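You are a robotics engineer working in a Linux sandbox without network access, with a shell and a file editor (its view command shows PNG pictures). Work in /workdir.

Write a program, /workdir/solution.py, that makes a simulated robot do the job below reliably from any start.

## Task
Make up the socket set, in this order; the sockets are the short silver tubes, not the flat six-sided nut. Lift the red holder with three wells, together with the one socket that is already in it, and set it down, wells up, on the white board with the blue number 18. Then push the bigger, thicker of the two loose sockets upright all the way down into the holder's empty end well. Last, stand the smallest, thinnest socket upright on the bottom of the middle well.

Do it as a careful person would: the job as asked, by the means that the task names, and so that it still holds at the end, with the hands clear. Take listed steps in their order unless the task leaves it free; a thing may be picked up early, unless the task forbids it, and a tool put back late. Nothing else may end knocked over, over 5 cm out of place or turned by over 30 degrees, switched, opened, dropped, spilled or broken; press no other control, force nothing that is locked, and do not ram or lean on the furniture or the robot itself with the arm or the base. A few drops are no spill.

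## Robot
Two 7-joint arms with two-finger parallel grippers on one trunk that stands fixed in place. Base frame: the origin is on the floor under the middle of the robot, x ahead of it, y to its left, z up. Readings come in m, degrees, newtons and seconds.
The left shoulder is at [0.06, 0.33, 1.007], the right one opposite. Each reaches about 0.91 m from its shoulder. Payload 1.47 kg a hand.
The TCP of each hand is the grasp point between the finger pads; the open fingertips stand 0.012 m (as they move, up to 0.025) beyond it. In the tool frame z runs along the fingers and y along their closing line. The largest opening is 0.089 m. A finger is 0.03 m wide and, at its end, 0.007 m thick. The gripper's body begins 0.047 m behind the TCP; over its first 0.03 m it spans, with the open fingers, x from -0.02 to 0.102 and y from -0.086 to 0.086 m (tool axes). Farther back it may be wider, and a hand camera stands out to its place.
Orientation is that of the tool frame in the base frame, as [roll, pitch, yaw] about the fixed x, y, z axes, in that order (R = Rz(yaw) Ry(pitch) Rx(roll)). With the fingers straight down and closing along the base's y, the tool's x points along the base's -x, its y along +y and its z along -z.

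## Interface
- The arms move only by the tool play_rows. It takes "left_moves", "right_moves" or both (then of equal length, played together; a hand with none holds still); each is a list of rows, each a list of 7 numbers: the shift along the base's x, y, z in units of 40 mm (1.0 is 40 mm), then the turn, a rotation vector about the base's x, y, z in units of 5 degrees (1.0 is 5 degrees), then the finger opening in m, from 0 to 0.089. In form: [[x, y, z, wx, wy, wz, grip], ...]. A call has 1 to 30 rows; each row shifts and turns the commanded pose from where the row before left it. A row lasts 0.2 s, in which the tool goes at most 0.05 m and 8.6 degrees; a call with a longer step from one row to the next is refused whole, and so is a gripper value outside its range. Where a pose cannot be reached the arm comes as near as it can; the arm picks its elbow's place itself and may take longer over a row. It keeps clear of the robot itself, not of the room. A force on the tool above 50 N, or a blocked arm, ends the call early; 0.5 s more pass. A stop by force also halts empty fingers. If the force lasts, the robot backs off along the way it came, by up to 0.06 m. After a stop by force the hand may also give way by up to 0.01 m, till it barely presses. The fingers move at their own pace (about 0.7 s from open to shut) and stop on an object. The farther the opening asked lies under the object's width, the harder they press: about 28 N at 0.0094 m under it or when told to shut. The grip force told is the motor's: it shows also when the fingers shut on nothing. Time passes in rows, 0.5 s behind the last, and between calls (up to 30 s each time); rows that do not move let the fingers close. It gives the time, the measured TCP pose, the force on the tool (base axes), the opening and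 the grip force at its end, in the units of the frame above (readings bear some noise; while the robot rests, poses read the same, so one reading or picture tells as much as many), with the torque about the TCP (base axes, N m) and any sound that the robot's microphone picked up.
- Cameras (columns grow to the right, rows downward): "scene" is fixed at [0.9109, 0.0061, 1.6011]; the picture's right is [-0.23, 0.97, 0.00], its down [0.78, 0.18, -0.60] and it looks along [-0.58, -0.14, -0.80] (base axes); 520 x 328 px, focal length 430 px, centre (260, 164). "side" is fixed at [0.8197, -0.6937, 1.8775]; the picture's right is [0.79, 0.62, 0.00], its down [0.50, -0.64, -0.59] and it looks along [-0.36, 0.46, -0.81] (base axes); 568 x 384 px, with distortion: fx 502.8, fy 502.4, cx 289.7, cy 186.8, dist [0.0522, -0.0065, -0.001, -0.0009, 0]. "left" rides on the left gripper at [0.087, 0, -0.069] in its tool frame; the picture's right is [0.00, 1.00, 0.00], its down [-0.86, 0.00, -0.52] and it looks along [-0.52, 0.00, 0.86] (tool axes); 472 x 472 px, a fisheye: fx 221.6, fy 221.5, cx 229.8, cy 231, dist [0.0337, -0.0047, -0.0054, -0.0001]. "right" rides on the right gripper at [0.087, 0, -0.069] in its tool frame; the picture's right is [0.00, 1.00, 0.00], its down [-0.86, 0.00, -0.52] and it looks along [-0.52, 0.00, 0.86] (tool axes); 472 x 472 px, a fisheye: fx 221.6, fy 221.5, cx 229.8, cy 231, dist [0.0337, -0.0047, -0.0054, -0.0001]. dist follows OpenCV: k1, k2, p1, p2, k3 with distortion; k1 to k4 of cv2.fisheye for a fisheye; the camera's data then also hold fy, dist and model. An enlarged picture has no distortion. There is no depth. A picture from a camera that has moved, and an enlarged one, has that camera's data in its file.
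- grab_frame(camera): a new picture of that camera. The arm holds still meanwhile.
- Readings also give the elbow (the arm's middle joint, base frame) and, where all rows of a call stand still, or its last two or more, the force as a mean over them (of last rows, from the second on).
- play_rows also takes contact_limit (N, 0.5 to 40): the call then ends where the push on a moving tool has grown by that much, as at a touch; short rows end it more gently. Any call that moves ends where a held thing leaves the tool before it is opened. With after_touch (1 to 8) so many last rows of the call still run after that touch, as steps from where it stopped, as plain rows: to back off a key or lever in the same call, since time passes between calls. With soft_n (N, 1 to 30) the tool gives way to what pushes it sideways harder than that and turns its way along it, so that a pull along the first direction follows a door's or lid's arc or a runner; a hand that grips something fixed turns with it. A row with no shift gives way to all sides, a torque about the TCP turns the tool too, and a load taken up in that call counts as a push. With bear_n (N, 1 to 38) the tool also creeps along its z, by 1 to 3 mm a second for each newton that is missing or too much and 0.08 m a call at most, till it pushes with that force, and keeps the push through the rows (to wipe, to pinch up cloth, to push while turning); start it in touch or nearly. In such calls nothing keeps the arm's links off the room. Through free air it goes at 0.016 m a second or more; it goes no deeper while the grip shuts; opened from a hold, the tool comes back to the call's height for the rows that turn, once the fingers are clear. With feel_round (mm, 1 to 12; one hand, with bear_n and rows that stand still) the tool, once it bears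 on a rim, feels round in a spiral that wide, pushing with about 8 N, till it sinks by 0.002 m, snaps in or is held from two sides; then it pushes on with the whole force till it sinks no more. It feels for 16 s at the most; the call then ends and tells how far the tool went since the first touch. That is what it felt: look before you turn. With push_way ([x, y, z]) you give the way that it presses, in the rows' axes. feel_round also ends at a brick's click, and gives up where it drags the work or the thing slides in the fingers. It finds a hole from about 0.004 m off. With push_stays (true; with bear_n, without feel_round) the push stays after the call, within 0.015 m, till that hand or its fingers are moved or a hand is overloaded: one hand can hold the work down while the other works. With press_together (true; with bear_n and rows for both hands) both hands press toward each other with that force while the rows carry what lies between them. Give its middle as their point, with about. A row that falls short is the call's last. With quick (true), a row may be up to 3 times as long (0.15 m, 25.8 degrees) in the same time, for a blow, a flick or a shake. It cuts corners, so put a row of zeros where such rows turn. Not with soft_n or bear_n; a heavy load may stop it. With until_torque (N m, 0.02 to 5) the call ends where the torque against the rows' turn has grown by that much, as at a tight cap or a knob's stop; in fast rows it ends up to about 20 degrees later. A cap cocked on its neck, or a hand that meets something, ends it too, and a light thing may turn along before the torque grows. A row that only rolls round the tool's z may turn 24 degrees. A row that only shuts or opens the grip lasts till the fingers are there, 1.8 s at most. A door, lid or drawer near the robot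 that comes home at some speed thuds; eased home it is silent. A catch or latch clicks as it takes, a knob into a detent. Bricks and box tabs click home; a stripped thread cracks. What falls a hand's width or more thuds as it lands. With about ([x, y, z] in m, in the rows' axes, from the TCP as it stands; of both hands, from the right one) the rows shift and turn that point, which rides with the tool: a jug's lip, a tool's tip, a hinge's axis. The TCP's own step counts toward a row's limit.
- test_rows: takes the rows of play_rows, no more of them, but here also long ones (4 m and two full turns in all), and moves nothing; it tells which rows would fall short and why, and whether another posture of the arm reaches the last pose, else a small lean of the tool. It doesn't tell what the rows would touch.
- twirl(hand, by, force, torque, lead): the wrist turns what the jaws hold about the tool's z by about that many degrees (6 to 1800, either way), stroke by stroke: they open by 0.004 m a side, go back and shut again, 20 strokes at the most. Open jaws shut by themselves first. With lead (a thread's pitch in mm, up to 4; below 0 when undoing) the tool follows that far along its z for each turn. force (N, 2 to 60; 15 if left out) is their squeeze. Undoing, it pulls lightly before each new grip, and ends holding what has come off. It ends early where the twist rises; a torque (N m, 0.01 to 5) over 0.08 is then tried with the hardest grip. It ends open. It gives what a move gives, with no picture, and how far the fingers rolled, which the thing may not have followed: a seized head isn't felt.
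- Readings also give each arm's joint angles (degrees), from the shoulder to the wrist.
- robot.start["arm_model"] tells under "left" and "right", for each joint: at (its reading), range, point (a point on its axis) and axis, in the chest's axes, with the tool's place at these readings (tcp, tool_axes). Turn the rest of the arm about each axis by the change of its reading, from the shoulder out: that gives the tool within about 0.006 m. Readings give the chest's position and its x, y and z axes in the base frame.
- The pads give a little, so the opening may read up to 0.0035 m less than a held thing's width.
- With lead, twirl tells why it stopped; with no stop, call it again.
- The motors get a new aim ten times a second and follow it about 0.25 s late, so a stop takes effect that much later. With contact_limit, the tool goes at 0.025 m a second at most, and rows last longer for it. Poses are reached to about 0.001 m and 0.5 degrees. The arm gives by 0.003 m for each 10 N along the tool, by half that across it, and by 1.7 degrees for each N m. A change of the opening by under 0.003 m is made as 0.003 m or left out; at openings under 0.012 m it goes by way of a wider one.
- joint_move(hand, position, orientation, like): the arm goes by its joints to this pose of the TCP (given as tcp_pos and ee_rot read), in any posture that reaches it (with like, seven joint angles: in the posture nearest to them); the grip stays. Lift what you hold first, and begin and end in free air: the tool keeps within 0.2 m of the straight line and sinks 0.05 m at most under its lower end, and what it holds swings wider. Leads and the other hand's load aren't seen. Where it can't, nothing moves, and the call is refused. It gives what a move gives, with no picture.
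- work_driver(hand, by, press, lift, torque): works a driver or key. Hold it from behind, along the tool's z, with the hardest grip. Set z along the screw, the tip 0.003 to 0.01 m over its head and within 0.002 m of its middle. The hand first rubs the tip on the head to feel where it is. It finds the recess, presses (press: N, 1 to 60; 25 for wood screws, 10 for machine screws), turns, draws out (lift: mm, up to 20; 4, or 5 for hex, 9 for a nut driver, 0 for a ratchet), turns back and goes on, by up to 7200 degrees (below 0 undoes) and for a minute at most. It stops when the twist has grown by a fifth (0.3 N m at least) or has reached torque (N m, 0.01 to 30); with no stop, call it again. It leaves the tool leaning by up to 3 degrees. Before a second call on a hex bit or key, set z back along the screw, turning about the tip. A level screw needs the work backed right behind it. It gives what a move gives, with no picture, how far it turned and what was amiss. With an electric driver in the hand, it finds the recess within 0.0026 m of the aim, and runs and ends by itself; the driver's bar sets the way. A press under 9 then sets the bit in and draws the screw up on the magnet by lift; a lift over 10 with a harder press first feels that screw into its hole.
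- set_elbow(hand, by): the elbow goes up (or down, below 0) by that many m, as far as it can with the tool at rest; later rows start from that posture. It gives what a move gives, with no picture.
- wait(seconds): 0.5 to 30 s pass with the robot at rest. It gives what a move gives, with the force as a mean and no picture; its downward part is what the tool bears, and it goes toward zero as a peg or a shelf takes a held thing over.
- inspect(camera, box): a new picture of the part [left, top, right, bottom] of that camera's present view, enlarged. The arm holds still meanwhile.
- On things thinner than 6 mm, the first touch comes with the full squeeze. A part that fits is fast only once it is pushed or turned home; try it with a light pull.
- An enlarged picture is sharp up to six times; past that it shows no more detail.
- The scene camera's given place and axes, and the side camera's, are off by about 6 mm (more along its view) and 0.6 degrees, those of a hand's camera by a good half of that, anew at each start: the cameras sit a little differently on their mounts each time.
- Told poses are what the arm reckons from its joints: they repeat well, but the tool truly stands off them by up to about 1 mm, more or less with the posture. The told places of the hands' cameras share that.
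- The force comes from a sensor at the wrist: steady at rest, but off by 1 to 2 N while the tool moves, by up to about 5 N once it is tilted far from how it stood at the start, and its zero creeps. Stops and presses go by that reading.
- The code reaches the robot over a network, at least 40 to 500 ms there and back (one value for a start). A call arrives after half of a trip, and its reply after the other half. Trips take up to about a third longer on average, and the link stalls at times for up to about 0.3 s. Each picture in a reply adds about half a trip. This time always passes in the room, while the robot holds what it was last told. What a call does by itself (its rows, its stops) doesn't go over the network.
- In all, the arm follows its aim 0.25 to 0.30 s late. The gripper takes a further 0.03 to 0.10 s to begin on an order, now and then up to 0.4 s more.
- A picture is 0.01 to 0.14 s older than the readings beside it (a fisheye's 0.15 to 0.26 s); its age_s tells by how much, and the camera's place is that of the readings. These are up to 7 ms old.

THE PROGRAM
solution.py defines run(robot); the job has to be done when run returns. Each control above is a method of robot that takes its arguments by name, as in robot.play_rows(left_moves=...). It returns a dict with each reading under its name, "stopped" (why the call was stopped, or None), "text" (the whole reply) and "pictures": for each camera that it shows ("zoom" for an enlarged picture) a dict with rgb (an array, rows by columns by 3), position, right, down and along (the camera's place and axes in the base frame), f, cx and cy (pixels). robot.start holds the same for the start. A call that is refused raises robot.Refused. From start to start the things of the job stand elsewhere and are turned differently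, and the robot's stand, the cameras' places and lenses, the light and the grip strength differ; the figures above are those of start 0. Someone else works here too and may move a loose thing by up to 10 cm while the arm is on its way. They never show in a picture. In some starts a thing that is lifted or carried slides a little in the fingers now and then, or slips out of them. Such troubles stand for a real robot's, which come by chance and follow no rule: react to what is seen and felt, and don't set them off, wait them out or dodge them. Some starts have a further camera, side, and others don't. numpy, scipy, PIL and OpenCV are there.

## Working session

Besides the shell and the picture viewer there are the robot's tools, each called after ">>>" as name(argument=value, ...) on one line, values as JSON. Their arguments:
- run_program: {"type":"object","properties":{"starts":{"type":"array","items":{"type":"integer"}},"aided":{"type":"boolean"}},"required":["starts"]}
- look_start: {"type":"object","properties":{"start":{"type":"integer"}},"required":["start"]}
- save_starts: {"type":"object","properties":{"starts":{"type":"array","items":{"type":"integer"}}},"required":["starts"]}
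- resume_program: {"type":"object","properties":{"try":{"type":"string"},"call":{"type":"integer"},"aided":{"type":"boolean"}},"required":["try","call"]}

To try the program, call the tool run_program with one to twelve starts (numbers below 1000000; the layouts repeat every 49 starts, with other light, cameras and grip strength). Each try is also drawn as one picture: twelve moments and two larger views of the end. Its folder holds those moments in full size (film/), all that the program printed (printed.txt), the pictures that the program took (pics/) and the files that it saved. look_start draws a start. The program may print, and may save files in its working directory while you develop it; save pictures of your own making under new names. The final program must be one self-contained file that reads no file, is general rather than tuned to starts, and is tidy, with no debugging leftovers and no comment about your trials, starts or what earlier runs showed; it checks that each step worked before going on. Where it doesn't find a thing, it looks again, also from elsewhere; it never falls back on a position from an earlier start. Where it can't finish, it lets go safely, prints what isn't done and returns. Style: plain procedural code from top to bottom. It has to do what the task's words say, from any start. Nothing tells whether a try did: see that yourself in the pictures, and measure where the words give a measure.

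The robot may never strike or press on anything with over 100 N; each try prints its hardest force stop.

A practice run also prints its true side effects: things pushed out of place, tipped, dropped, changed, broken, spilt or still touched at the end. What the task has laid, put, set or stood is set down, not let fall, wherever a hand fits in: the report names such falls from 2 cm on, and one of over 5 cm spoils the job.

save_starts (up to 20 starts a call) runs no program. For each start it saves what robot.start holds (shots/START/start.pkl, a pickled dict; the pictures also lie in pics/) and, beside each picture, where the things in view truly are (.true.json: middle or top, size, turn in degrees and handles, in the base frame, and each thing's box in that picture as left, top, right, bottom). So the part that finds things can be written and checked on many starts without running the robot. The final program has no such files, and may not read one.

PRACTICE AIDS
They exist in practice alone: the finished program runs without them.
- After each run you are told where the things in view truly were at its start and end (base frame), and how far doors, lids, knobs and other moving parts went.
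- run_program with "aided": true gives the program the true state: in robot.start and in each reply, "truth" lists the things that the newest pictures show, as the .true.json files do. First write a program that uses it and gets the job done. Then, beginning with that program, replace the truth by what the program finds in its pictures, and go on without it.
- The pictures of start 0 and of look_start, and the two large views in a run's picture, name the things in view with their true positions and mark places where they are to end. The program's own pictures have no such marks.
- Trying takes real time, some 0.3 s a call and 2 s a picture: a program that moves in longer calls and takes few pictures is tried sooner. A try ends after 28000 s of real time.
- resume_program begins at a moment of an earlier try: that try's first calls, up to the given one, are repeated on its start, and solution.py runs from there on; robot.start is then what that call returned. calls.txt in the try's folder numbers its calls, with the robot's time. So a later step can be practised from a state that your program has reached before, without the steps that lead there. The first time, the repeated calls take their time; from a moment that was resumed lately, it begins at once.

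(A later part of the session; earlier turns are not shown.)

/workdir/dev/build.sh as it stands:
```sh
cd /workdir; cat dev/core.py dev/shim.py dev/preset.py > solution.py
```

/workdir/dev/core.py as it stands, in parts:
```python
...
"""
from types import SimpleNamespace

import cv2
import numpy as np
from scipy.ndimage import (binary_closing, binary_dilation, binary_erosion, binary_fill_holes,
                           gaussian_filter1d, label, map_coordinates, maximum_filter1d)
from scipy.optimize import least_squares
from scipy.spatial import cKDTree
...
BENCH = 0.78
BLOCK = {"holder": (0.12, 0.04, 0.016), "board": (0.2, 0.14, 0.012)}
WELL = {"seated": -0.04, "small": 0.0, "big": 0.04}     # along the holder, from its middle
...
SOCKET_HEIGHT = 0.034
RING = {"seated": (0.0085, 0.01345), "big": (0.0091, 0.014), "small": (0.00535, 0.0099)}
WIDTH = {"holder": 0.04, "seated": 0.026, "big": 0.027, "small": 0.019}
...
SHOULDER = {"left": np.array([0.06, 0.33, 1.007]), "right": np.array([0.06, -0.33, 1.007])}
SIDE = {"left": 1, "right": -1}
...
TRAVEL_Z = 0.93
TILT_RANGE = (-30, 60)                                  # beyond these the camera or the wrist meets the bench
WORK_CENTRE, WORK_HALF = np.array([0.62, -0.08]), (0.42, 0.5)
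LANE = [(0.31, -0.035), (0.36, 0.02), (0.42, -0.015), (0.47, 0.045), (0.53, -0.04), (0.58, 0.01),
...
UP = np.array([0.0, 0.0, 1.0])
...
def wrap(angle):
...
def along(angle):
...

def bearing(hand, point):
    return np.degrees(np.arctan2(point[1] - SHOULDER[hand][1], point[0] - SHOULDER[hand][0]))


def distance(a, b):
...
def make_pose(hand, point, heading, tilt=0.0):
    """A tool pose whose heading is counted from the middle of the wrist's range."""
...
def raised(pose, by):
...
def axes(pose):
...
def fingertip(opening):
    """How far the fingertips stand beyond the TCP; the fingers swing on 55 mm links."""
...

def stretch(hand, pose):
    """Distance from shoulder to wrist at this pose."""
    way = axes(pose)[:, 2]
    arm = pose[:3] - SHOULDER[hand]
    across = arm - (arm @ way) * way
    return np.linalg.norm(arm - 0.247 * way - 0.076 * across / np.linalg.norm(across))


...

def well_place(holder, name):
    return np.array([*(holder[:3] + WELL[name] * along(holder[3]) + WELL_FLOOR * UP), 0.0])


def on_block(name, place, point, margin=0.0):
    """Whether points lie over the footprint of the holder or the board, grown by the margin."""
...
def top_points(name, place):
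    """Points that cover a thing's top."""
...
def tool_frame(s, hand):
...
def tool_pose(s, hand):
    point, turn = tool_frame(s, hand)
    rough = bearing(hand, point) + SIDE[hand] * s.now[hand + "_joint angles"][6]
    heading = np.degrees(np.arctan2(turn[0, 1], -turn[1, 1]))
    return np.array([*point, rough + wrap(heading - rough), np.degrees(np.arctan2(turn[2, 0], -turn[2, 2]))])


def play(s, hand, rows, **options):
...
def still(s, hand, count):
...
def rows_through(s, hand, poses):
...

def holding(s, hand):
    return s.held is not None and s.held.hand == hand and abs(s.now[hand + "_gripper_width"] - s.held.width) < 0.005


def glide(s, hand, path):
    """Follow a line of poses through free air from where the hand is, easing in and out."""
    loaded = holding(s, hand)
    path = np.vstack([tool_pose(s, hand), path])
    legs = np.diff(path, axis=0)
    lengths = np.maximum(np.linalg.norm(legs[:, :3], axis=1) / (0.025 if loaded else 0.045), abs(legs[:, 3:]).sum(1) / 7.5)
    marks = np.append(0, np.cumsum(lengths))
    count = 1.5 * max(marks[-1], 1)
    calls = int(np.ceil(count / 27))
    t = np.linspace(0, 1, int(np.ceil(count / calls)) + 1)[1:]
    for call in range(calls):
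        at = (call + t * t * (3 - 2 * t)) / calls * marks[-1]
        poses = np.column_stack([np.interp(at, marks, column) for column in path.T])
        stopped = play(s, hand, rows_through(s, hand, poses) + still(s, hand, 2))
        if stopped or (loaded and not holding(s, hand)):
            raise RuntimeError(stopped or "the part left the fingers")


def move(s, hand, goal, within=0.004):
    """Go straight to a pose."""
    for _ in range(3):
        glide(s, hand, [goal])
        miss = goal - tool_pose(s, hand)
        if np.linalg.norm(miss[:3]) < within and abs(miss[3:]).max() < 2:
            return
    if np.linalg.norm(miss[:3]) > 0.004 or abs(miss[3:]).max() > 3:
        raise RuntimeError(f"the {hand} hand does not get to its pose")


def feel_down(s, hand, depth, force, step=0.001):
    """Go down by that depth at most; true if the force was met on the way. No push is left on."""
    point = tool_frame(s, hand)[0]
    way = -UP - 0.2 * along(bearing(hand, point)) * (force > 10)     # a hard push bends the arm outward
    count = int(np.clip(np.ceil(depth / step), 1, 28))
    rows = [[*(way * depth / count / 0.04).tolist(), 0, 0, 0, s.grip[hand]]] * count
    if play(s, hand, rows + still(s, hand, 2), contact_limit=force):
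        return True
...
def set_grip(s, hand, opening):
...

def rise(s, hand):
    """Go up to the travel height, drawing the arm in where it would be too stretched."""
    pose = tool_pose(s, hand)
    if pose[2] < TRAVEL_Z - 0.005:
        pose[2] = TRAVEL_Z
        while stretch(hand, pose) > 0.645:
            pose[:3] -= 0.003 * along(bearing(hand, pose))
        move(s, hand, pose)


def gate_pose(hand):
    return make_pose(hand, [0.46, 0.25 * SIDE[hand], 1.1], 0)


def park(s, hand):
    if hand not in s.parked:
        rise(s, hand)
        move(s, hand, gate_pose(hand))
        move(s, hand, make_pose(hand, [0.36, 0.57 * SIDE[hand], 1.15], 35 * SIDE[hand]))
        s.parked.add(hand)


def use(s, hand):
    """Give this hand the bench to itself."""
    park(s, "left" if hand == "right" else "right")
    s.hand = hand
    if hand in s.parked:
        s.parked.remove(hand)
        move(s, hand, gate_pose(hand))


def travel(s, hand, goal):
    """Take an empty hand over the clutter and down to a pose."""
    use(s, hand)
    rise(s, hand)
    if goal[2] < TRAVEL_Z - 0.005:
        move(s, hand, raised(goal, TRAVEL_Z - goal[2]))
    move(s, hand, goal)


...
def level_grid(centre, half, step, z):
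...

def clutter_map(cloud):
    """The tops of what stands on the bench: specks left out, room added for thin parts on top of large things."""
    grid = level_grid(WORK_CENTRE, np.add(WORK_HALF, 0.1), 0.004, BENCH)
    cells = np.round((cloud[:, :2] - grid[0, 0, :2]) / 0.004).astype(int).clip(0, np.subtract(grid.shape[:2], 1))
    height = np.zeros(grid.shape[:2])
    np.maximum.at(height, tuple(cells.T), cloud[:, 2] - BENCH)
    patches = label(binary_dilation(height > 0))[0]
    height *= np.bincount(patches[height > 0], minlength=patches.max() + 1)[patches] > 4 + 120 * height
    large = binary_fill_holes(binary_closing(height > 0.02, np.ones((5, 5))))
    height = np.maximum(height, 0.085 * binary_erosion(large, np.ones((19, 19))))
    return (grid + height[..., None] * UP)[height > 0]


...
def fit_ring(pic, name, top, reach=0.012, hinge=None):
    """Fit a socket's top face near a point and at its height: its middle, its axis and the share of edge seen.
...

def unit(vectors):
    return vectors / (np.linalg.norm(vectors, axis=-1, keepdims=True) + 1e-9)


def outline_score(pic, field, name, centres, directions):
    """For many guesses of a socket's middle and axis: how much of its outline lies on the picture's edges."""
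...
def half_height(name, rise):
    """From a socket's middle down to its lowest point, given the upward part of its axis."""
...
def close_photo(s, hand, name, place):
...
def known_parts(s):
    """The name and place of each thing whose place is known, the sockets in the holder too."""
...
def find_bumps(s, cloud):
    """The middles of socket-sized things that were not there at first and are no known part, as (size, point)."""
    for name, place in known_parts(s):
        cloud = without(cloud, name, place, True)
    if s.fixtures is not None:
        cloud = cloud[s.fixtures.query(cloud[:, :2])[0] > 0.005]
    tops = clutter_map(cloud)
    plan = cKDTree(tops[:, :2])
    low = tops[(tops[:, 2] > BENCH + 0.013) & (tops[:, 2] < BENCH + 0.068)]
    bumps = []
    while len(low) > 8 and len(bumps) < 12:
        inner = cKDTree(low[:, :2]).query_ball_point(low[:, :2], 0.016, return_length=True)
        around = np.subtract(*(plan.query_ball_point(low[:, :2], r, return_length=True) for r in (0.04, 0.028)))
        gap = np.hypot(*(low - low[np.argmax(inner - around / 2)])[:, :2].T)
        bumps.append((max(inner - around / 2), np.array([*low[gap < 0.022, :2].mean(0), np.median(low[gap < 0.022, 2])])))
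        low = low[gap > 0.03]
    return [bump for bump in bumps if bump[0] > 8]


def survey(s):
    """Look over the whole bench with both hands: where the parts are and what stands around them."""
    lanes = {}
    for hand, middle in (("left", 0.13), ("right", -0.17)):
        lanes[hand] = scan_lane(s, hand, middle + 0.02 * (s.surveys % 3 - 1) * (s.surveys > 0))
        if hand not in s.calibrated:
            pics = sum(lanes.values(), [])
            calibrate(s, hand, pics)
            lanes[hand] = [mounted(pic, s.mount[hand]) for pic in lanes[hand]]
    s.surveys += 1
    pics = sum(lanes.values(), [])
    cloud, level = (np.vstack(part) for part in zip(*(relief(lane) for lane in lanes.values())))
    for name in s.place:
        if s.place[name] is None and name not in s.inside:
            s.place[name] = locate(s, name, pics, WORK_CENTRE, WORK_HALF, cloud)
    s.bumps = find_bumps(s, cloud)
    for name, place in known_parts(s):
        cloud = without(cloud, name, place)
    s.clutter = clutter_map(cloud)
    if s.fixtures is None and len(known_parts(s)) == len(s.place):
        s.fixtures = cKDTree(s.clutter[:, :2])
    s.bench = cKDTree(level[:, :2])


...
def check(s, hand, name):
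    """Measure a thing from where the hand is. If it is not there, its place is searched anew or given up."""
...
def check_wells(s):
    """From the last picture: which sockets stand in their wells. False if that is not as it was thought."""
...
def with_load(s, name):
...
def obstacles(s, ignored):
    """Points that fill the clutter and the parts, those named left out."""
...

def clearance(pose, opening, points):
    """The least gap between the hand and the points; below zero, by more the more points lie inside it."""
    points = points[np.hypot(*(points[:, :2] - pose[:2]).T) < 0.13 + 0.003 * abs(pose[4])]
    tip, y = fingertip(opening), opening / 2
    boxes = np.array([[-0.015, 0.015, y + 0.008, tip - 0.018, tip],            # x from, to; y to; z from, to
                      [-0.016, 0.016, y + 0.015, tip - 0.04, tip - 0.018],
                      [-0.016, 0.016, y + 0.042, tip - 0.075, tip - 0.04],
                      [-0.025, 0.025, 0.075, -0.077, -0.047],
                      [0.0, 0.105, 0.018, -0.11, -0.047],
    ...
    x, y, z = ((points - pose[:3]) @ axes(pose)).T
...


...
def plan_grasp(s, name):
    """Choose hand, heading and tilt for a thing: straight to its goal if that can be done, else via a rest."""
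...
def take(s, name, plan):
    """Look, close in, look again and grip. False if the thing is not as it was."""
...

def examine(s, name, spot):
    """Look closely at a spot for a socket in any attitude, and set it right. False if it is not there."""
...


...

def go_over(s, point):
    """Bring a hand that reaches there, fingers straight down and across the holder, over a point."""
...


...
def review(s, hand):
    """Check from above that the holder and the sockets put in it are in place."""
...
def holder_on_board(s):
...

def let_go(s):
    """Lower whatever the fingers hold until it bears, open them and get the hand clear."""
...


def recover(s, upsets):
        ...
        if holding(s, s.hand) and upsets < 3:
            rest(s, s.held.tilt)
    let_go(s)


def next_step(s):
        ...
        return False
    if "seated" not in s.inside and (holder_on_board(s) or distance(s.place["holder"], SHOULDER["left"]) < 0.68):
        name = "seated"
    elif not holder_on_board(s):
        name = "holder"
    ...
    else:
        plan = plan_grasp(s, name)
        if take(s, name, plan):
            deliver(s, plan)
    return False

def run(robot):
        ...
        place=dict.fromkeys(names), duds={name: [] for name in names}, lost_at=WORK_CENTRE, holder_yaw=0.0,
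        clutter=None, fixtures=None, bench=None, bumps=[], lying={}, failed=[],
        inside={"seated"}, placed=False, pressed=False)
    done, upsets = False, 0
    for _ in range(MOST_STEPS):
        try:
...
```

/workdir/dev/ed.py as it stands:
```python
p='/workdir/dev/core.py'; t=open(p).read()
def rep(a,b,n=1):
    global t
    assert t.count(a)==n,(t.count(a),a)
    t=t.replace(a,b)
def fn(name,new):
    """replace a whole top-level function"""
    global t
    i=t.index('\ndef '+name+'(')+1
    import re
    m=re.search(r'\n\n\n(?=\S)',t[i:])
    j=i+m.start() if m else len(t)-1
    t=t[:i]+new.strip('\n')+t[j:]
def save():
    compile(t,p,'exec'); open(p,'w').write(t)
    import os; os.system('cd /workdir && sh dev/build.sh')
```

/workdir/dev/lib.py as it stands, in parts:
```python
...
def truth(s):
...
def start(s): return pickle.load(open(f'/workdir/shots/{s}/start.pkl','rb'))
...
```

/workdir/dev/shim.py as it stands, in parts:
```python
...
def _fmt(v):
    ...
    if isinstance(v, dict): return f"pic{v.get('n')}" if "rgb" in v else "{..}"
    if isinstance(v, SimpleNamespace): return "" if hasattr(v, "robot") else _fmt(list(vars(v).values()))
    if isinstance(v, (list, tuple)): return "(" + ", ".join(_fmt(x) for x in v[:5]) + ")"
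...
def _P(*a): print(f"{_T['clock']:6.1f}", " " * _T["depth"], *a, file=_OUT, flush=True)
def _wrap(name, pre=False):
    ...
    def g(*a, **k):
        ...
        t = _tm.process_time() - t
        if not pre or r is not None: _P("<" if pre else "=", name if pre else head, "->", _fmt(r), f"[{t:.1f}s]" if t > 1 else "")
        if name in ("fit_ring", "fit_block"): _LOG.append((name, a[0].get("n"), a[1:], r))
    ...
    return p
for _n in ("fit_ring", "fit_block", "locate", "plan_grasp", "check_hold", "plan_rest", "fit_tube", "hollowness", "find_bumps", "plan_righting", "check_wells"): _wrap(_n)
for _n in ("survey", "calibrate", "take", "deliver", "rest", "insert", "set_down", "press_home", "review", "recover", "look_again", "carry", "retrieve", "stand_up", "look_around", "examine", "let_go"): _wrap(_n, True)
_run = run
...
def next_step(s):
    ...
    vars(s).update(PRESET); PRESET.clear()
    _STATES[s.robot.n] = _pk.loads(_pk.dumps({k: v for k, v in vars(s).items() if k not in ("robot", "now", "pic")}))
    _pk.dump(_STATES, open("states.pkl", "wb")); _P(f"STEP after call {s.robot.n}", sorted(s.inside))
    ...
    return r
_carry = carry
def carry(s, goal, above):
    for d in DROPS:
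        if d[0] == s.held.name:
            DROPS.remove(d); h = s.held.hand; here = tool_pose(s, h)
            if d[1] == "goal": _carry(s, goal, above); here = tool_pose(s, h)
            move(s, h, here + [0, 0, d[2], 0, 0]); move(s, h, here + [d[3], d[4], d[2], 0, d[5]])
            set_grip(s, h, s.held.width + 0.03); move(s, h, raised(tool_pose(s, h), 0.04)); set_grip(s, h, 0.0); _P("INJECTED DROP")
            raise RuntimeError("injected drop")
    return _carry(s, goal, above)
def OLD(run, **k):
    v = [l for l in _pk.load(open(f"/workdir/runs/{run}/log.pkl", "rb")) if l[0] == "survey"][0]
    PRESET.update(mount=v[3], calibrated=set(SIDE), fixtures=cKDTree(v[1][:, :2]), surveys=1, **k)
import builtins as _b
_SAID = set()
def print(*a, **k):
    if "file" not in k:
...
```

View /workdir/dev/m1.png

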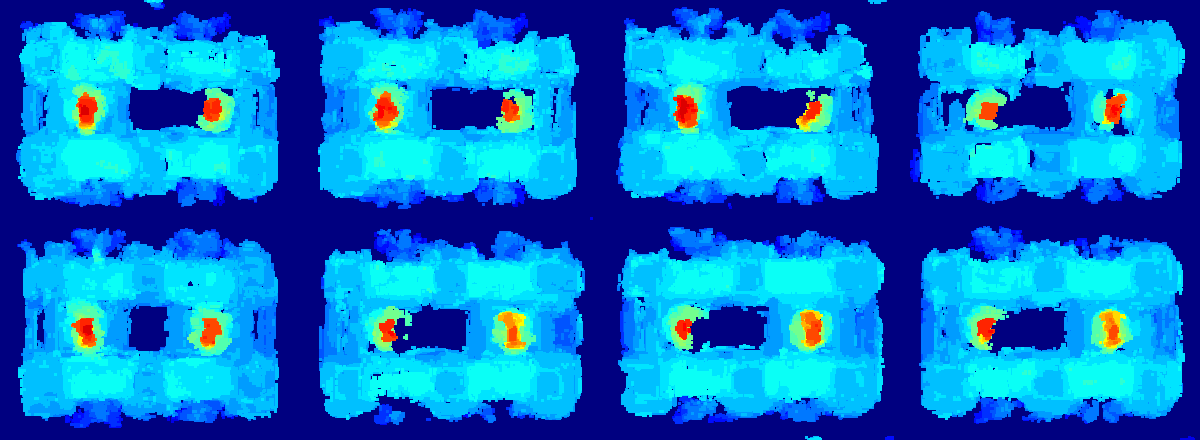

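```bash
cd /workdir/dev; cp core.py core_v3.py; cat > e1.py <<'E'
import ed
from ed import *
def cut(a,b,new):
    i=ed.t.index(a); j=ed.t.index(b,i); ed.t=ed.t[:i]+new+ed.t[j:]
rep('''from scipy.ndimage import (binary_closing, binary_dilation, binary_erosion, binary_fill_holes,
                           gaussian_filter1d, label, map_coordinates, maximum_filter1d)
''','''from scipy.ndimage import binary_dilation, gaussian_filter1d, label, map_coordinates, maximum_filter1d
''')
rep('''from types import SimpleNamespace
''','''from itertools import product
from types import SimpleNamespace
''')
rep('''TILT_RANGE = (-30, 60)                                  # beyond these the camera or the wrist meets the bench
''','''TILT_RANGE = (-40, 60)                                  # beyond these the camera or the wrist meets the bench
MOST_STRETCH = 0.645                                    # from shoulder to wrist
USUAL_POSTURE = [25, -14, 0, 109, 0, 84, 25]
''')
cut('def stretch(','def well_place(','''def wrist(hand, pose):
    way = axes(pose)[:, 2]
    arm = pose[:3] - SHOULDER[hand]
    return pose[:3] - 0.247 * way - 0.076 * unit(arm - (arm @ way) * way)


def stretch(hand, pose):
    return np.linalg.norm(wrist(hand, pose) - SHOULDER[hand])


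def reachable(hand, pose):
    twist = abs(pose[3] - bearing(hand, pose))
    return twist <= 140 - abs(pose[4]) / 2 and all(0.24 < stretch(hand, p) < MOST_STRETCH
                                                   for p in (pose, raised(pose, 0.05)))


def at_height(hand, pose, z):
    """The pose at another height, drawn in toward the shoulder if the arm is too short for it."""
    pose = raised(pose, z - pose[2])
    while stretch(hand, pose) > MOST_STRETCH:
        pose[:3] -= 0.002 * along(bearing(hand, pose))
    return pose


''')
u='''def unit(vectors):
    return vectors / (np.linalg.norm(vectors, axis=-1, keepdims=True) + 1e-9)


'''
rep(u,''); rep('def bearing(hand, point):',u+'def bearing(hand, point):')
rep('''    rough = bearing(hand, point) + SIDE[hand] * s.now[hand + "_joint angles"][6]
''','''    rough = s.heading[hand]
''')
cut('def holding(','def move(','''def holding(s, hand):
    return s.held is not None and s.held.hand == hand and s.now[hand + "_gripper_width"] > WIDTH[s.held.name] - 0.005


def pacing(path, step):
    """For each pose of a line: how many rows it takes to get there."""
    legs = np.diff(path, axis=0)
    return np.append(0, np.cumsum(np.maximum(np.linalg.norm(legs[:, :3], axis=1) / step, abs(legs[:, 3:]).sum(1) / 7.5)))


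def poses_at(path, marks, shares):
    return np.column_stack([np.interp(shares * marks[-1], marks, column) for column in path.T])


def can_follow(s, hand, path):
    """Whether the arm can follow a line of poses from where it is."""
    path = np.vstack([tool_pose(s, hand), path])
    rows = rows_through(s, hand, poses_at(path, pacing(path, 0.045), np.linspace(0, 1, 31)[1:]))
    try:
        return "short" not in s.robot.test_rows(**{hand + "_moves": rows})["text"]
    except s.robot.Refused:
        return False


def glide(s, hand, path):
    """Follow a line of poses through free air from where the hand is, easing in and out."""
    loaded = holding(s, hand)
    askew = np.array(rows_through(s, hand, [tool_pose(s, hand)])[0][:6])
    if np.linalg.norm(askew) > 0.6:
        count = int(np.linalg.norm(askew) / 1.5) + 1
        play(s, hand, [[*(askew / count).tolist(), s.grip[hand]]] * count + still(s, hand, 2))
    path = np.vstack([tool_pose(s, hand), path])
    marks = pacing(path, 0.022 if loaded else 0.045)
    count = 1.5 * max(marks[-1], 1)
    calls = int(np.ceil(count / 27))
    t = np.linspace(0, 1, int(np.ceil(count / calls)) + 1)[1:]
    for call in range(calls):
        poses = poses_at(path, marks, (call + t * t * (3 - 2 * t)) / calls)
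        stopped = play(s, hand, rows_through(s, hand, poses) + still(s, hand, 2))
        s.heading[hand] = poses[-1, 3]
        if stopped or (loaded and not holding(s, hand)):
            raise RuntimeError(stopped or "the part left the fingers")


''')
cut('def rise(','def gate_pose','''def rise(s, hand):
    pose = tool_pose(s, hand)
    if pose[2] < TRAVEL_Z - 0.005:
        move(s, hand, at_height(hand, pose, TRAVEL_Z), 0.01)


def unwind(s, hand):
    """Bring an empty arm back to its usual posture, high over the bench, if it has wound itself up."""
    joints = s.now[hand + "_joint angles"]
    if abs(joints[2]) > 60 or abs(joints[4]) > 90 or joints[5] < 0:
        pose, middle = tool_pose(s, hand), [0.42, 0.14 * SIDE[hand], 1.1]
        glide(s, hand, [at_height(hand, pose, max(pose[2], TRAVEL_Z)), [*middle, *pose[3:]]])
        s.now = s.robot.joint_move(hand=hand, position=middle, orientation=[180, 0, 0], like=USUAL_POSTURE)
        s.heading[hand] = 0.0


''')
rep('''    if hand not in s.parked:
        rise(s, hand)
''','''    if hand not in s.parked:
        unwind(s, hand)
        rise(s, hand)
''')
rep('''        s.parked.remove(hand)
        move(s, hand, gate_pose(hand))
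''','''        s.parked.remove(hand)
        move(s, hand, gate_pose(hand))
    unwind(s, hand)
''')
rep("move(s, hand, raised(goal, TRAVEL_Z - goal[2]))","move(s, hand, at_height(hand, goal, TRAVEL_Z))")
rep('''    if np.linalg.norm(miss[:3]) > 0.004 or''','''    if np.linalg.norm(miss[:3]) > max(within, 0.004) or''')
cut('def clutter_map(','# ----','''def height_map(cloud):
    """How high things stand over each 4 mm cell of the bench, specks left out."""
    grid = level_grid(WORK_CENTRE, np.add(WORK_HALF, 0.1), 0.004, BENCH)
    cells = np.round((cloud[:, :2] - grid[0, 0, :2]) / 0.004).astype(int).clip(0, np.subtract(grid.shape[:2], 1))
    height = np.zeros(grid.shape[:2])
    np.maximum.at(height, tuple(cells.T), cloud[:, 2] - BENCH)
    patches = label(binary_dilation(height > 0))[0]
    return height * (np.bincount(patches[height > 0], minlength=patches.max() + 1)[patches] > 4 + 120 * height)


def map_points(height):
    return (level_grid(WORK_CENTRE, np.add(WORK_HALF, 0.1), 0.004, BENCH) + height[..., None] * UP)[height > 0]


''')
rep('''    if s.fixtures is not None:
        cloud = cloud[s.fixtures.query(cloud[:, :2])[0] > 0.005]
    tops = clutter_map(cloud)
''','''    height = height_map(cloud)
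    tops = map_points(height if s.fixtures is None else height * (height > s.fixtures + 0.008))
''')
rep("(tops[:, 2] < BENCH + 0.068)","(tops[:, 2] < BENCH + 0.08)")
rep('''    s.clutter = clutter_map(cloud)
    if s.fixtures is None and len(known_parts(s)) == len(s.place):
        s.fixtures = cKDTree(s.clutter[:, :2])
    s.bench = cKDTree(level[:, :2])
''','''    height = height_map(cloud)
    s.clutter = map_points(height)
    if s.fixtures is None and len(known_parts(s)) == len(s.place):
        s.fixtures = cv2.dilate(height, np.ones((3, 3)))
    s.bench = np.percentile(level[:, :2], [1, 99], axis=0)
''')
cut('def clearance(','def go_over(',open('new_plan.py').read())
rep('''            rest(s, s.held.tilt)''','''            rest(s)''')
rep('''    if "seated" not in s.inside and (holder_on_board(s) or distance(s.place["holder"], SHOULDER["left"]) < 0.68):
        name = "seated"
''','''    if "seated" not in s.inside and (holder_on_board(s) or (holder_is_handy(s) and s.reseats < 4)):
        name = "seated"
        s.reseats += 1
''')
rep('''def let_go(s):''','''def holder_is_handy(s):
    """Whether a socket can be put in the holder where it is: in easy reach, and not on the board's edge."""
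    over = on_block("board", s.place["board"], top_points("holder", s.place["holder"]))
    return (over.all() or not over.any()) and min(distance(s.place["holder"], point) for point in SHOULDER.values()) < 0.68


def let_go(s):''')
rep('''        plan = plan_grasp(s, name)
        if take(s, name, plan):
            deliver(s, plan)
''','''        fetch(s, name)
''')
rep("lying={}, failed=[],","lying={}, failed=[], reseats=0,")
rep('''    done, upsets = False, 0
''','''    s.heading = {hand: bearing(hand, s.now[hand + "_tcp_pos"]) + side * s.now[hand + "_joint angles"][6]
                 for hand, side in SIDE.items()}
    done, upsets = False, 0
''')
save()
E
cat > new_plan.py <<'E'
def clearance(hand, pose, opening, points):
    """The least gap between hand or wrist and the points; below zero, by more the more points lie inside."""
    points = points[np.hypot(*(points[:, :2] - pose[:2]).T) < 0.13 + 0.0035 * abs(pose[4])]
    tip, y = fingertip(opening), opening / 2
    boxes = np.array([[-0.015, 0.015, y + 0.008, tip - 0.04, tip],             # x from, to; y to; z from, to
                      [-0.011, 0.011, y + 0.015, tip - 0.04, tip - 0.007],
                      [-0.015, 0.015, y + 0.018, -0.047, tip - 0.04],
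                      [-0.007, 0.007, y + 0.051, -0.08, tip - 0.055],
                      [-0.028, 0.028, 0.053, -0.085, -0.047],
                      [-0.04, 0.04, 0.053, -0.3, -0.085],
                      [-0.058, 0.0, 0.018, -0.12, -0.083],
                      [0.0, 0.108, 0.018, -0.12, -0.066]])[:, :, None]
    x, y, z = ((points - pose[:3]) @ axes(pose)).T
    gaps = np.stack([np.maximum(boxes[:, 0] - x, x - boxes[:, 1]), abs(y) - boxes[:, 2],
                     np.maximum(boxes[:, 3] - z, z - boxes[:, 4])]).clip(0)
    gaps = np.minimum(np.sqrt((gaps ** 2).sum(0)).min(0), np.linalg.norm(points - wrist(hand, pose), axis=1) - 0.06)
    return max(gaps.min(initial=0.1), 0.0) - 0.0003 * (gaps <= 0).sum()


def rate(hand, pose, opening, points):
    """The cost of working at a pose, from the room around the hand and the strain on the arm."""
    if not reachable(hand, pose):
        return np.inf
    gap = clearance(hand, pose, opening, points)
    if gap < 0 and clearance(hand, raised(pose, 0.035), opening, points) < 0:
        return np.inf
    return (400 * max(0.0, 0.012 - gap) + 40 * max(0.0, 0.025 - gap)
            + abs(pose[3] - bearing(hand, pose)) / 300 + 20 * max(0.0, stretch(hand, pose) - 0.625))


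def best_first(choices):
    return sorted((choice for choice in choices if choice[0] < np.inf), key=lambda choice: choice[0])


def pose_for(load, place, heading):
    """The tool pose at which a load stands at a place."""
    pose = make_pose(load.hand, place, heading, load.tilt)
    return make_pose(load.hand, place[:3] - axes(pose) @ load.foot, heading, load.tilt)


def footprint(name, middles, yaws):
    """Discs that cover a thing at each of many places: their middles and their radius."""
    ways = np.column_stack([np.cos(np.radians(yaws)), np.sin(np.radians(yaws))])
    steps = np.array([-0.04, 0.0, 0.04] if name == "holder" else [0.0])[:, None]
    return middles[:, None, :2] + steps * ways[:, None], 0.028 if name == "holder" else 0.016


def inland(s, points):
    """How far points lie inside the bench's edges."""
    return np.minimum(points[..., :2] - s.bench[0], s.bench[1] - points[..., :2]).min(-1)


def goal_place(s, name, yaw=0.0):
    if name == "holder":
        return np.array([*s.place["board"][:2], BENCH + BLOCK["board"][2], yaw])
    return well_place(s.place["holder"], name)


def goals(s, load):
    """The ways to put a load where it belongs, as (cost, heading, place)."""
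    name = load.name
    if abs(load.tilt) > (30 if name == "holder" else 17):
        return []
    points = obstacles(s, ("board", "holder", *with_load(s, name)))
    first = 0 if name == "holder" else s.place["holder"][3]
    choices = []
    for heading in first + np.arange(0, 360, 15):
        place = goal_place(s, name, heading + load.skew)
        cost = rate(load.hand, pose_for(load, place, heading), WIDTH[name] + 0.012, points)
        if name != "holder":                            # jaws across the holder, camera over its longer part
            cost += abs(np.sin(np.radians(heading - first))) + 10 * WELL[name] * np.cos(np.radians(heading - first))
        choices.append((cost, heading, place))
    return best_first(choices)


def rests(s, load, start):
    """Free spots of the bench where the right hand can take a load on, as (cost, heading, place)."""
    points = obstacles(s, with_load(s, load.name))
    plan = cKDTree(points[:, :2])
    spots = level_grid([0.54, -0.02], (0.2, 0.28), 0.02, BENCH + RING[load.name][1] if load.lies else BENCH).reshape(-1, 3)
    reach = np.hypot(*(spots - SHOULDER["right"])[:, :2].T)
    choices = []
    for twist in range(-90, 91, 30):
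        headings = bearing(load.hand, spots.T) + twist
        discs, radius = footprint(load.name, spots, headings + load.skew)
        room = plan.query(discs)[0].min(1) - radius
        costs = (60 * np.maximum(0.0, (0.07 if load.lies else 0.045) - room) + abs(twist) / 300
                 + 3 * np.hypot(*(spots[:, :2] - start[:2]).T) + 4 * abs(reach - 0.5)
                 + 30 * np.maximum(0.0, 0.1 - inland(s, spots)))
        fit = (room > 0.008) & (reach > 0.36) & (reach < 0.66) & (inland(s, discs).min(1) > 0.04)
        for index in np.argsort(costs + 1e3 * ~fit)[:fit.sum()]:
            place = np.array([*spots[index], headings[index] + load.skew])
            pose = pose_for(load, place, headings[index])
            if reachable(load.hand, pose) and clearance(load.hand, pose, load.opening, points) > 0.01:
                choices.append((costs[index], headings[index], place))
                break
    return best_first(choices)


def route(s, load, start, goal):
    """A low line of poses for a load that ends over a pose: around what stands on the bench, or else over it."""
    hand, t = load.hand, np.linspace(0, 1, 31)
    straight = start + np.outer(t, goal - start)
    feet = np.array([axes(pose) @ load.foot for pose in straight])
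    yaws = straight[:, 3] + load.skew
    plan = cKDTree(obstacles(s, ("board", *with_load(s, load.name)))[:, :2])
    aside = np.cross(UP, goal[:3] - start[:3]) * min(1.0, 0.3 / (distance(start, goal) + 1e-6))
    choices = []
    for early, late in product(np.linspace(-1.5, 1.5, 13), repeat=2):
        line = straight[:, :3] + np.outer(3 * t * (1 - t) * ((1 - t) * early + t * late), aside)
        discs, radius = footprint(load.name, line + feet, yaws)
        toll = (1 + 5 * np.clip(1 - (plan.query(discs)[0].min(1) - radius - 0.01) / 0.025, 0, 1)
                + 200 * np.maximum(0.0, 0.06 - inland(s, discs).min(1)))
        choices.append((toll @ np.linalg.norm(np.gradient(line, axis=0), axis=1), np.hstack([line, straight[:, 3:]])))
    for _, path in best_first(choices):
        if all(0.24 < stretch(hand, pose) < MOST_STRETCH + 0.003 for pose in path):
            break
    else:
        return None
    points = obstacles(s, with_load(s, load.name))
    discs, radius = footprint(load.name, path[:, :3] + feet, yaws)
    heights = []
    for pose, foot, middles in zip(path, feet, discs):
        near = np.linalg.norm(points[:, None, :2] - middles, axis=2).min(1) < radius + 0.012
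        z = points[near, 2].max(initial=BENCH) + (0.018 if load.name in WELL else 0.022) + 0.014 * load.lies - foot[2]
        while z < TRAVEL_Z and clearance(hand, raised(pose, z - pose[2]), load.width, points) < 0.012:
            z += 0.005
        heights.append(min(z, TRAVEL_Z + 0.02))
    heights[0], heights[-1] = max(heights[0], start[2]), max(heights[-1], goal[2] + 0.028)
    heights = maximum_filter1d(heights, 2 * int(np.clip(0.5 / (distance(start, goal) + 1e-6), 2, 15)) + 1)
    return [at_height(hand, pose, z) for pose, z in zip(path, heights)] + [raised(goal, 0.028)]


def failures(s, name, hand, pose):
    """The cost of trying again what did not work before."""
    return 3 * sum(tried[:2] == (name, hand) and abs(wrap(tried[2] - pose[3])) < 25 and abs(tried[3] - pose[4]) < 12
                   for tried in s.failed)


def new_load(name, hand, **details):
    """A thing in the fingers, as planned or as held.

    foot: its underside's middle (if it lies, its middle) in the tool's axes; tilt: the tool's, when it is set down;
    skew: its yaw less the heading; spare: how far short of the pose the grip still holds; direct: needs no rest.
    """
    usual = dict(name=name, hand=hand, width=WIDTH[name], skew=0.0, spare=0.007, lies=False, direct=False)
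    return SimpleNamespace(**{**usual, **details})


def upright_grips(s, name):
    """The ways to take a standing thing, as (cost, load): straight to its goal where that can be done."""
    place = s.place[name]
    points = obstacles(s, with_load(s, name))
    if name == "holder":                                # corner height of the fingers, shift along it, cost
        grips, headings = [(0.003, -0.008, 0), (0.003, -0.04, 1.5), (0.003, 0.03, 2)], place[3] + np.array([0, 180])
    else:
        grips, headings = [(0.0165, 0.0, 0.1), (0.008, 0.0, 0)], np.arange(0, 360, 10)
    choices = []
    for hand, tilt, (corner, shift, extra) in product(SIDE, np.arange(0, 51, 2.5), grips):
        turn = axes([0, 0, 0, 0, tilt])
        rated = []
        for heading in headings:
            tip = np.array([shift * np.cos(np.radians(place[3] - heading)), 0, corner + 0.015 * turn[2, 0]])
            load = new_load(name, hand, tilt=tilt, skew=place[3] - heading, foot=fingertip(WIDTH[name]) * UP - tip @ turn,
                            opening=WIDTH[name] + (0.024 if name == "holder" else 0.018),
                            spare=0.013 if name == "holder" else 0.0235 - corner)
            load.pose = pose_for(load, place, heading)
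            rated.append((rate(hand, load.pose, load.opening, points) + failures(s, name, hand, load.pose), load))
        for cost, load in best_first(rated)[:1]:
            cost += extra + tilt / 15 + 0.1 * (hand != s.hand)
            choices.append((cost + 3.5, load))
            if corner != 0.008:
                choices += [(cost + end[0], SimpleNamespace(**dict(vars(load), direct=True))) for end in goals(s, load)[:1]]
    return best_first(choices)


def deepest_grip(hand, name, centre, axis, floor, heading, tilt, swing):
    """On a toppled socket: the pose whose fingers just stay above the floor, and off the bench after the swing."""
    now, later = axes([0, 0, 0, heading, tilt]), axes([0, 0, 0, heading, tilt + swing])
    tips = level_grid([0, 0], (0.0161, 0.0161), 0.002, 0.0).reshape(-1, 3)[:, [0, 2, 1]]     # from the middle, tool axes
    room = np.minimum(centre[2] + tips @ now[2] - 0.015 * abs(now[2, 0]) - floor,
                      half_height(name, later[2] @ (axis @ now)) + tips @ later[2] - 0.015 * abs(later[2, 0]))
    miss = np.linalg.norm(tips - [0, 0, 0.012], axis=1) + 10 * np.maximum(0.003 - room, 0)
    tip = centre + now @ tips[miss.argmin()]
    return make_pose(hand, tip - fingertip(WIDTH[name]) * now[:, 2], heading, tilt), miss.min()


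def toppled_grips(s, name, centre, axis):
    """The ways to take a toppled socket, as (cost, load): to swing it upright, or at least to lay it better."""
    points = obstacles(s, (name,))
    floor = max(centre[2] - half_height(name, axis[2]), BENCH)
    holder = s.place["holder"]
    if holder is not None and on_block("holder", holder, centre, 0.004):
        floor = max(floor, holder[2] + BLOCK["holder"][2])
    toward = np.degrees(np.arctan2(axis[1], axis[0]))
    choices = []
    for hand, heading in product(SIDE, toward + np.arange(0, 360, 15)):
        across = abs(axis @ along(heading + 90))
        lean = np.degrees(np.arctan2(axis @ along(heading), axis[2]))
        width = SOCKET_HEIGHT * across + WIDTH[name] * np.sqrt(max(0.0, 1 - across ** 2))
        swings = []                                     # the swing, whether it lies after that, the cost
        if across < 0.3 and abs(lean) < 105:
            swings.append((np.clip(lean, -90, 90), False, 6 * across))
        if abs(axis[2]) < 0.25:
            swings.append((0.0, True, 7 + 16 * across ** 2 * (1 - across ** 2)))
        elif across < 0.3:
            swings.append((lean - 90 * np.sign(lean), True, 7 + 6 * across))
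        for (swing, lies, extra), tilt in product(swings, range(TILT_RANGE[0], TILT_RANGE[1] + 1, 5)):
            if TILT_RANGE[0] - 2 <= tilt + swing <= TILT_RANGE[1] + 2:
                pose, miss = deepest_grip(hand, name, centre, axis, floor, heading, tilt, swing)
                cost, slack = min((rate(hand, pose, width + gap, points) + 0.02 / gap, gap) for gap in (0.009, 0.016))
                foot = centre if lies else centre - axis * SOCKET_HEIGHT / 2
                load = new_load(name, hand, pose=pose, tilt=tilt + swing, foot=(foot - pose[:3]) @ axes(pose), lies=lies,
                                width=width, opening=width + slack, direct=not lies and -1 <= tilt + swing <= 15)
                cost += failures(s, name, hand, pose) + extra + 100 * miss + 2 * (not load.direct)
                choices.append((cost + (abs(tilt - 10) + abs(load.tilt - 10)) / 60, load))
    return best_first(choices)


def choose(s, grips):
    """The best of these grips that has somewhere to go, along a way that the arm can follow."""
    refused = []
    for _, load in grips:
        kind = (load.hand, load.direct, load.lies, round(load.pose[3] / 40), round(load.pose[4] / 15))
        if kind in refused or len(refused) > 20:
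            continue
        use(s, load.hand)
        here = tool_pose(s, load.hand)
        approach = [at_height(load.hand, here, max(here[2], TRAVEL_Z)), at_height(load.hand, load.pose, TRAVEL_Z), load.pose]
        if can_follow(s, load.hand, approach):
            for _, heading, place in (goals(s, load) if load.direct else rests(s, load, load.pose))[:5]:
                goal = pose_for(load, place, heading)
                path = route(s, load, load.pose, goal)
                if path is not None and can_follow(s, load.hand, [*approach, *path, goal]):
                    return load
        refused.append(kind)
    return None


# ---------------------------------------------------------------- handling

def hover(s, load):
    """Bring the open fingers over a grip. It counts as failed until the thing is held."""
    rise(s, load.hand)
    s.failed.append((load.name, load.hand, *load.pose[3:]))
    s.grip[load.hand] = load.opening
    travel(s, load.hand, raised(load.pose, 0.05))


def descend(s, load, pose):
    """Feel the open fingers down to a grip; by how much they have to stay short of it."""
    move(s, load.hand, raised(pose, 0.04), 0.0012)
    touched = feel_down(s, load.hand, tool_pose(s, load.hand)[2] - pose[2], 4, 0.003)
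    short = tool_pose(s, load.hand)[2] - pose[2]
    if short > load.spare:
        raise RuntimeError(f"the fingers met something beside the {load.name}")
    return short + 0.001 if touched else 0.0


def grip(s, load, pose, short):
    """Shut the fingers on a thing, that far above the pose that was planned."""
    hand = load.hand
    foot = pose[:3] + axes(pose) @ load.foot
    move(s, hand, raised(pose, short), 0.0012)
    set_grip(s, hand, 0.0)
    width = s.now[hand + "_gripper_width"]
    if not WIDTH[load.name] - 0.004 < width < load.width + 0.004:
        set_grip(s, hand, load.opening)
        raise RuntimeError(f"the fingers missed the {load.name}")
    point, turn = tool_frame(s, hand)
    load.foot, load.width = (foot - point) @ turn, width
    s.held, s.place[load.name] = load, None
    s.placed &= load.name != "holder"
    s.failed.pop()


def carry(s, ends):
    """Bring the held thing over the first of these ends that the arm can get to: (heading, place) or None."""
    held = s.held
    for _, heading, place in ends[:7]:
        goal = pose_for(held, place, heading)
        path = route(s, held, tool_pose(s, held.hand), goal)
        if path is not None and can_follow(s, held.hand, [*path, goal]):
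            glide(s, held.hand, path[:-1])
            move(s, held.hand, path[-1])
            return heading, place
    return None


def check_hold(s):
    """See how far the socket has slid or swung in the fingers."""
    held = s.held
    point, turn = tool_frame(s, held.hand)
    pose = tool_pose(s, held.hand)
    foot = point + turn @ held.foot
    upward = axes(pose) @ axes(np.append(pose[:4], held.tilt))[2]
    pic = close_photo(s, held.hand, held.name, foot)
    top, axis, seen = fit_ring(pic, held.name, foot + SOCKET_HEIGHT * upward, 0.014, turn[:, 1])
    if seen > 0.55:
        pad = point + (fingertip(held.width) - 0.007) * turn[:, 2]
        pivot = foot + upward * ((pad - foot) @ upward)
        if axis @ upward < np.cos(np.radians(5)):
            held.tilt = np.clip(pose[4] + np.degrees(np.arcsin(axis @ along(pose[3]))), *TILT_RANGE)
            upward = axes(pose) @ axes(np.append(pose[:4], held.tilt))[2]
        sight = np.column_stack([upward, pic["position"] - top])
        height = np.linalg.lstsq(sight, top - pivot, rcond=None)[0][0]
        held.foot = (pivot + (height - SOCKET_HEIGHT) * upward - point) @ turn


def withdraw(s, hand):
    for step in (0.03, 0.04):
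        pose = tool_pose(s, hand)
        move(s, hand, at_height(hand, pose, pose[2] + step))
        s.grip[hand] = 0.075


def release(s, place):
    hand = s.held.hand
    set_grip(s, hand, s.now[hand + "_gripper_width"] + 0.012)
    s.place[s.held.name], s.held = place, None
    withdraw(s, hand)


def set_down(s, heading, place):
    """Lower the held thing onto the bench or the board until it bears, and let go."""
    held, hand = s.held, s.held.hand
    if held.name in WELL and not held.lies and held.tilt >= 0:
        check_hold(s)
    move(s, hand, raised(pose_for(held, place, heading), 0.02))
    if not feel_down(s, hand, 0.042, 4 if held.name in WELL else 8, 0.0015) or not holding(s, hand):
        raise RuntimeError(f"the {held.name} did not come to rest")
    s.lost_at = place
    if held.lies:
        s.lying[held.name] = place[:3]
    release(s, None if held.lies else place)


def insert(s, heading):
    """Lower the held socket into its well. False if it met the rim."""
    hand, name = s.held.hand, s.held.name
    check_hold(s)
    goal = pose_for(s.held, goal_place(s, name), heading)
    move(s, hand, raised(goal, 0.019), 0.001)
    touched = feel_down(s, hand, 0.027, 4)
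    short = tool_pose(s, hand)[2] - goal[2]
    if not touched or not holding(s, hand):
        raise RuntimeError(f"the {name} socket found no bottom")
    if short > (0.005 if name == "small" else 0.0105):
        move(s, hand, raised(goal, 0.035))
        return False
    if name != "small":
        feel_down(s, hand, short + 0.025, 22)
    s.inside.add(name)
    release(s, None)
    return True


def rest(s):
    """Put the held thing on a free spot of the bench."""
    end = carry(s, rests(s, s.held, tool_pose(s, s.held.hand)))
    if end is None:
        raise RuntimeError(f"there is no room for the {s.held.name}")
    set_down(s, *end)


def deliver(s):
    """Bring the held thing to its goal, or to a rest if this grip cannot get there."""
    name, hand = s.held.name, s.held.hand
    target = "board" if name == "holder" else "holder"
    for _ in range(5 * s.held.direct):
        end = None if s.place[target] is None else carry(s, goals(s, s.held))
        if end is None:
            break
        yaw = s.place[target][3]
        if not check(s, hand, target):
            continue
        if name == "holder":
            set_down(s, end[0], goal_place(s, name, end[1][3]))
            s.placed = True
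            review(s, hand)
            check(s, hand, "board")
            return
        if insert(s, end[0] + s.place[target][3] - yaw):
            return
    rest(s)


def fetch(s, name):
    """Look at a standing thing, close in, look again, grip it and deliver it."""
    load = choose(s, upright_grips(s, name))
    if load is None:
        s.place[name] = None
        raise RuntimeError(f"no hand can take the {name}")

    def grasp():
        return pose_for(load, s.place[name], s.place[name][3] - load.skew)

    hover(s, load)
    if check(s, load.hand, name) and (name != "holder" or check_wells(s)):
        short = descend(s, load, grasp())
        if check(s, load.hand, name):
            grip(s, load, grasp(), short)
            deliver(s)
            return
    s.failed.pop()


def stand_up(s, name, centre, axis):
    """Take a toppled socket and stand it in its well or on the bench, or lay it where that can be done."""
    load = choose(s, toppled_grips(s, name, centre, axis))
    if load is None:
        raise RuntimeError(f"no hand can take the toppled {name} socket")
    s.lying[name] = centre
    hover(s, load)
    grip(s, load, load.pose, descend(s, load, load.pose))
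    del s.lying[name]
    move(s, load.hand, raised(tool_pose(s, load.hand), 0.022))
    deliver(s)


EXAMINE
E
python - <<'E'
t=open('core.py').read(); i=t.index('def examine('); j=t.index('def go_over(')
n=open('new_plan.py').read().replace('EXAMINE\n',t[i:j]); open('new_plan.py','w').write(n)
s=open('shim.py').read()
s=s.replace('"plan_grasp", "check_hold", "plan_rest", ','"choose", "can_follow", ').replace('"plan_righting", ','').replace('"take", ','"fetch", ').replace('"carry", ','')
a=s.index('_carry = carry'); b=s.index('def OLD')
s=s[:a]+'''_carry = carry
def carry(s, ends):
    for d in DROPS:
        if d[0] == s.held.name:
            DROPS.remove(d); h = s.held.hand
            if d[1] == "goal": _carry(s, ends)
            here = tool_pose(s, h)
            move(s, h, here + [0, 0, d[2], 0, 0]); move(s, h, here + [d[3], d[4], d[2], d[6] if len(d) > 6 else 0, d[5]])
            set_grip(s, h, s.held.width + 0.03); move(s, h, raised(tool_pose(s, h), 0.04)); set_grip(s, h, 0.0); _P("INJECTED DROP")
            raise RuntimeError("injected drop")
    r = _carry(s, ends); _P("carry ->", _fmt(r)); return r
_unwind = unwind
def unwind(s, hand):
    j = s.now[hand + "_joint angles"]; _unwind(s, hand)
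    if j != s.now[hand + "_joint angles"]: _P("unwound", hand, [round(x) for x in j], [round(x) for x in s.now[hand + "_joint angles"]])
'''+s[b:]
s=s.replace('fixtures=cKDTree(v[1][:, :2])','fixtures=cv2.dilate(height_map(np.repeat(v[1], 2, 0)), np.ones((3, 3)))')
s=s.replace('return "" if hasattr(v, "robot") else _fmt(list(vars(v).values()))','''return "" if hasattr(v, "robot") else f"<{v.name} {v.hand} {v.pose[3]:.0f} {v.pose[4]:.0f}>{v.tilt:.0f} {'D' if v.direct else 'L' if v.lies else 'R'}>"''')
s=s.replace('''        if not pre or r is not None:''','''        if name == "choose": head = "choose"
        if name == "can_follow": head = "can_follow"
        if (not pre or r is not None) and not (name == "can_follow" and r):''')
s=s.replace('if k not in ("robot", "now", "pic")','if k not in ("robot", "now", "pic", "heading")')
open('shim.py','w').write(s)
a=open('audit.py').read()
i=a.index("    plans=["); j=a.index("\n",i)
a=a[:i]+"    plans=[m.replace('right','r').replace('left','l').replace(' ',',') for m in re.findall(r'= choose -> <(.*?)> ',txt)]"+a[j:]
a=a.replace(",'lean',[x for x in re.findall(r'= check_hold\\(\\) -> (\\S+)',txt) if x!='0'])",",'unwound',txt.count('unwound'),'nofollow',txt.count('can_follow'))")
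open('audit.py','w').write(a)
E
python e1.py; python -m pyflakes core.py 2>/dev/null | head
python - <<'E'
import pickle,glob,numpy as np,lib
for f in sorted(glob.glob('cloud_*')):
    c,l=pickle.load(open(f,'rb')); T=lib.truth(int(f.split('start')[1][:-4])); T=T if isinstance(T,list) else list(T.values())
    nut=[t for t in T if t['name']=='nut'][0]['centre'][:2]; print((np.percentile(l[:,:2],[1,99],axis=0)-nut).round(3).ravel(),nut)
E
```

```text
[-0.285 -0.337  0.426  0.403] [0.61, -0.08]
[-0.259 -0.326  0.418  0.406] [0.61, -0.08]
[-0.294 -0.233  0.308  0.407] [0.71, -0.18]
[-0.29  -0.244  0.37   0.404] [0.66, -0.18]
[-0.241 -0.383  0.468  0.381] [0.56, -0.03]
[-0.291 -0.242  0.365  0.407] [0.66, -0.18]
[-0.291 -0.29   0.322  0.41 ] [0.71, -0.13]
[-0.281 -0.343  0.414  0.403] [0.61, -0.08]
```

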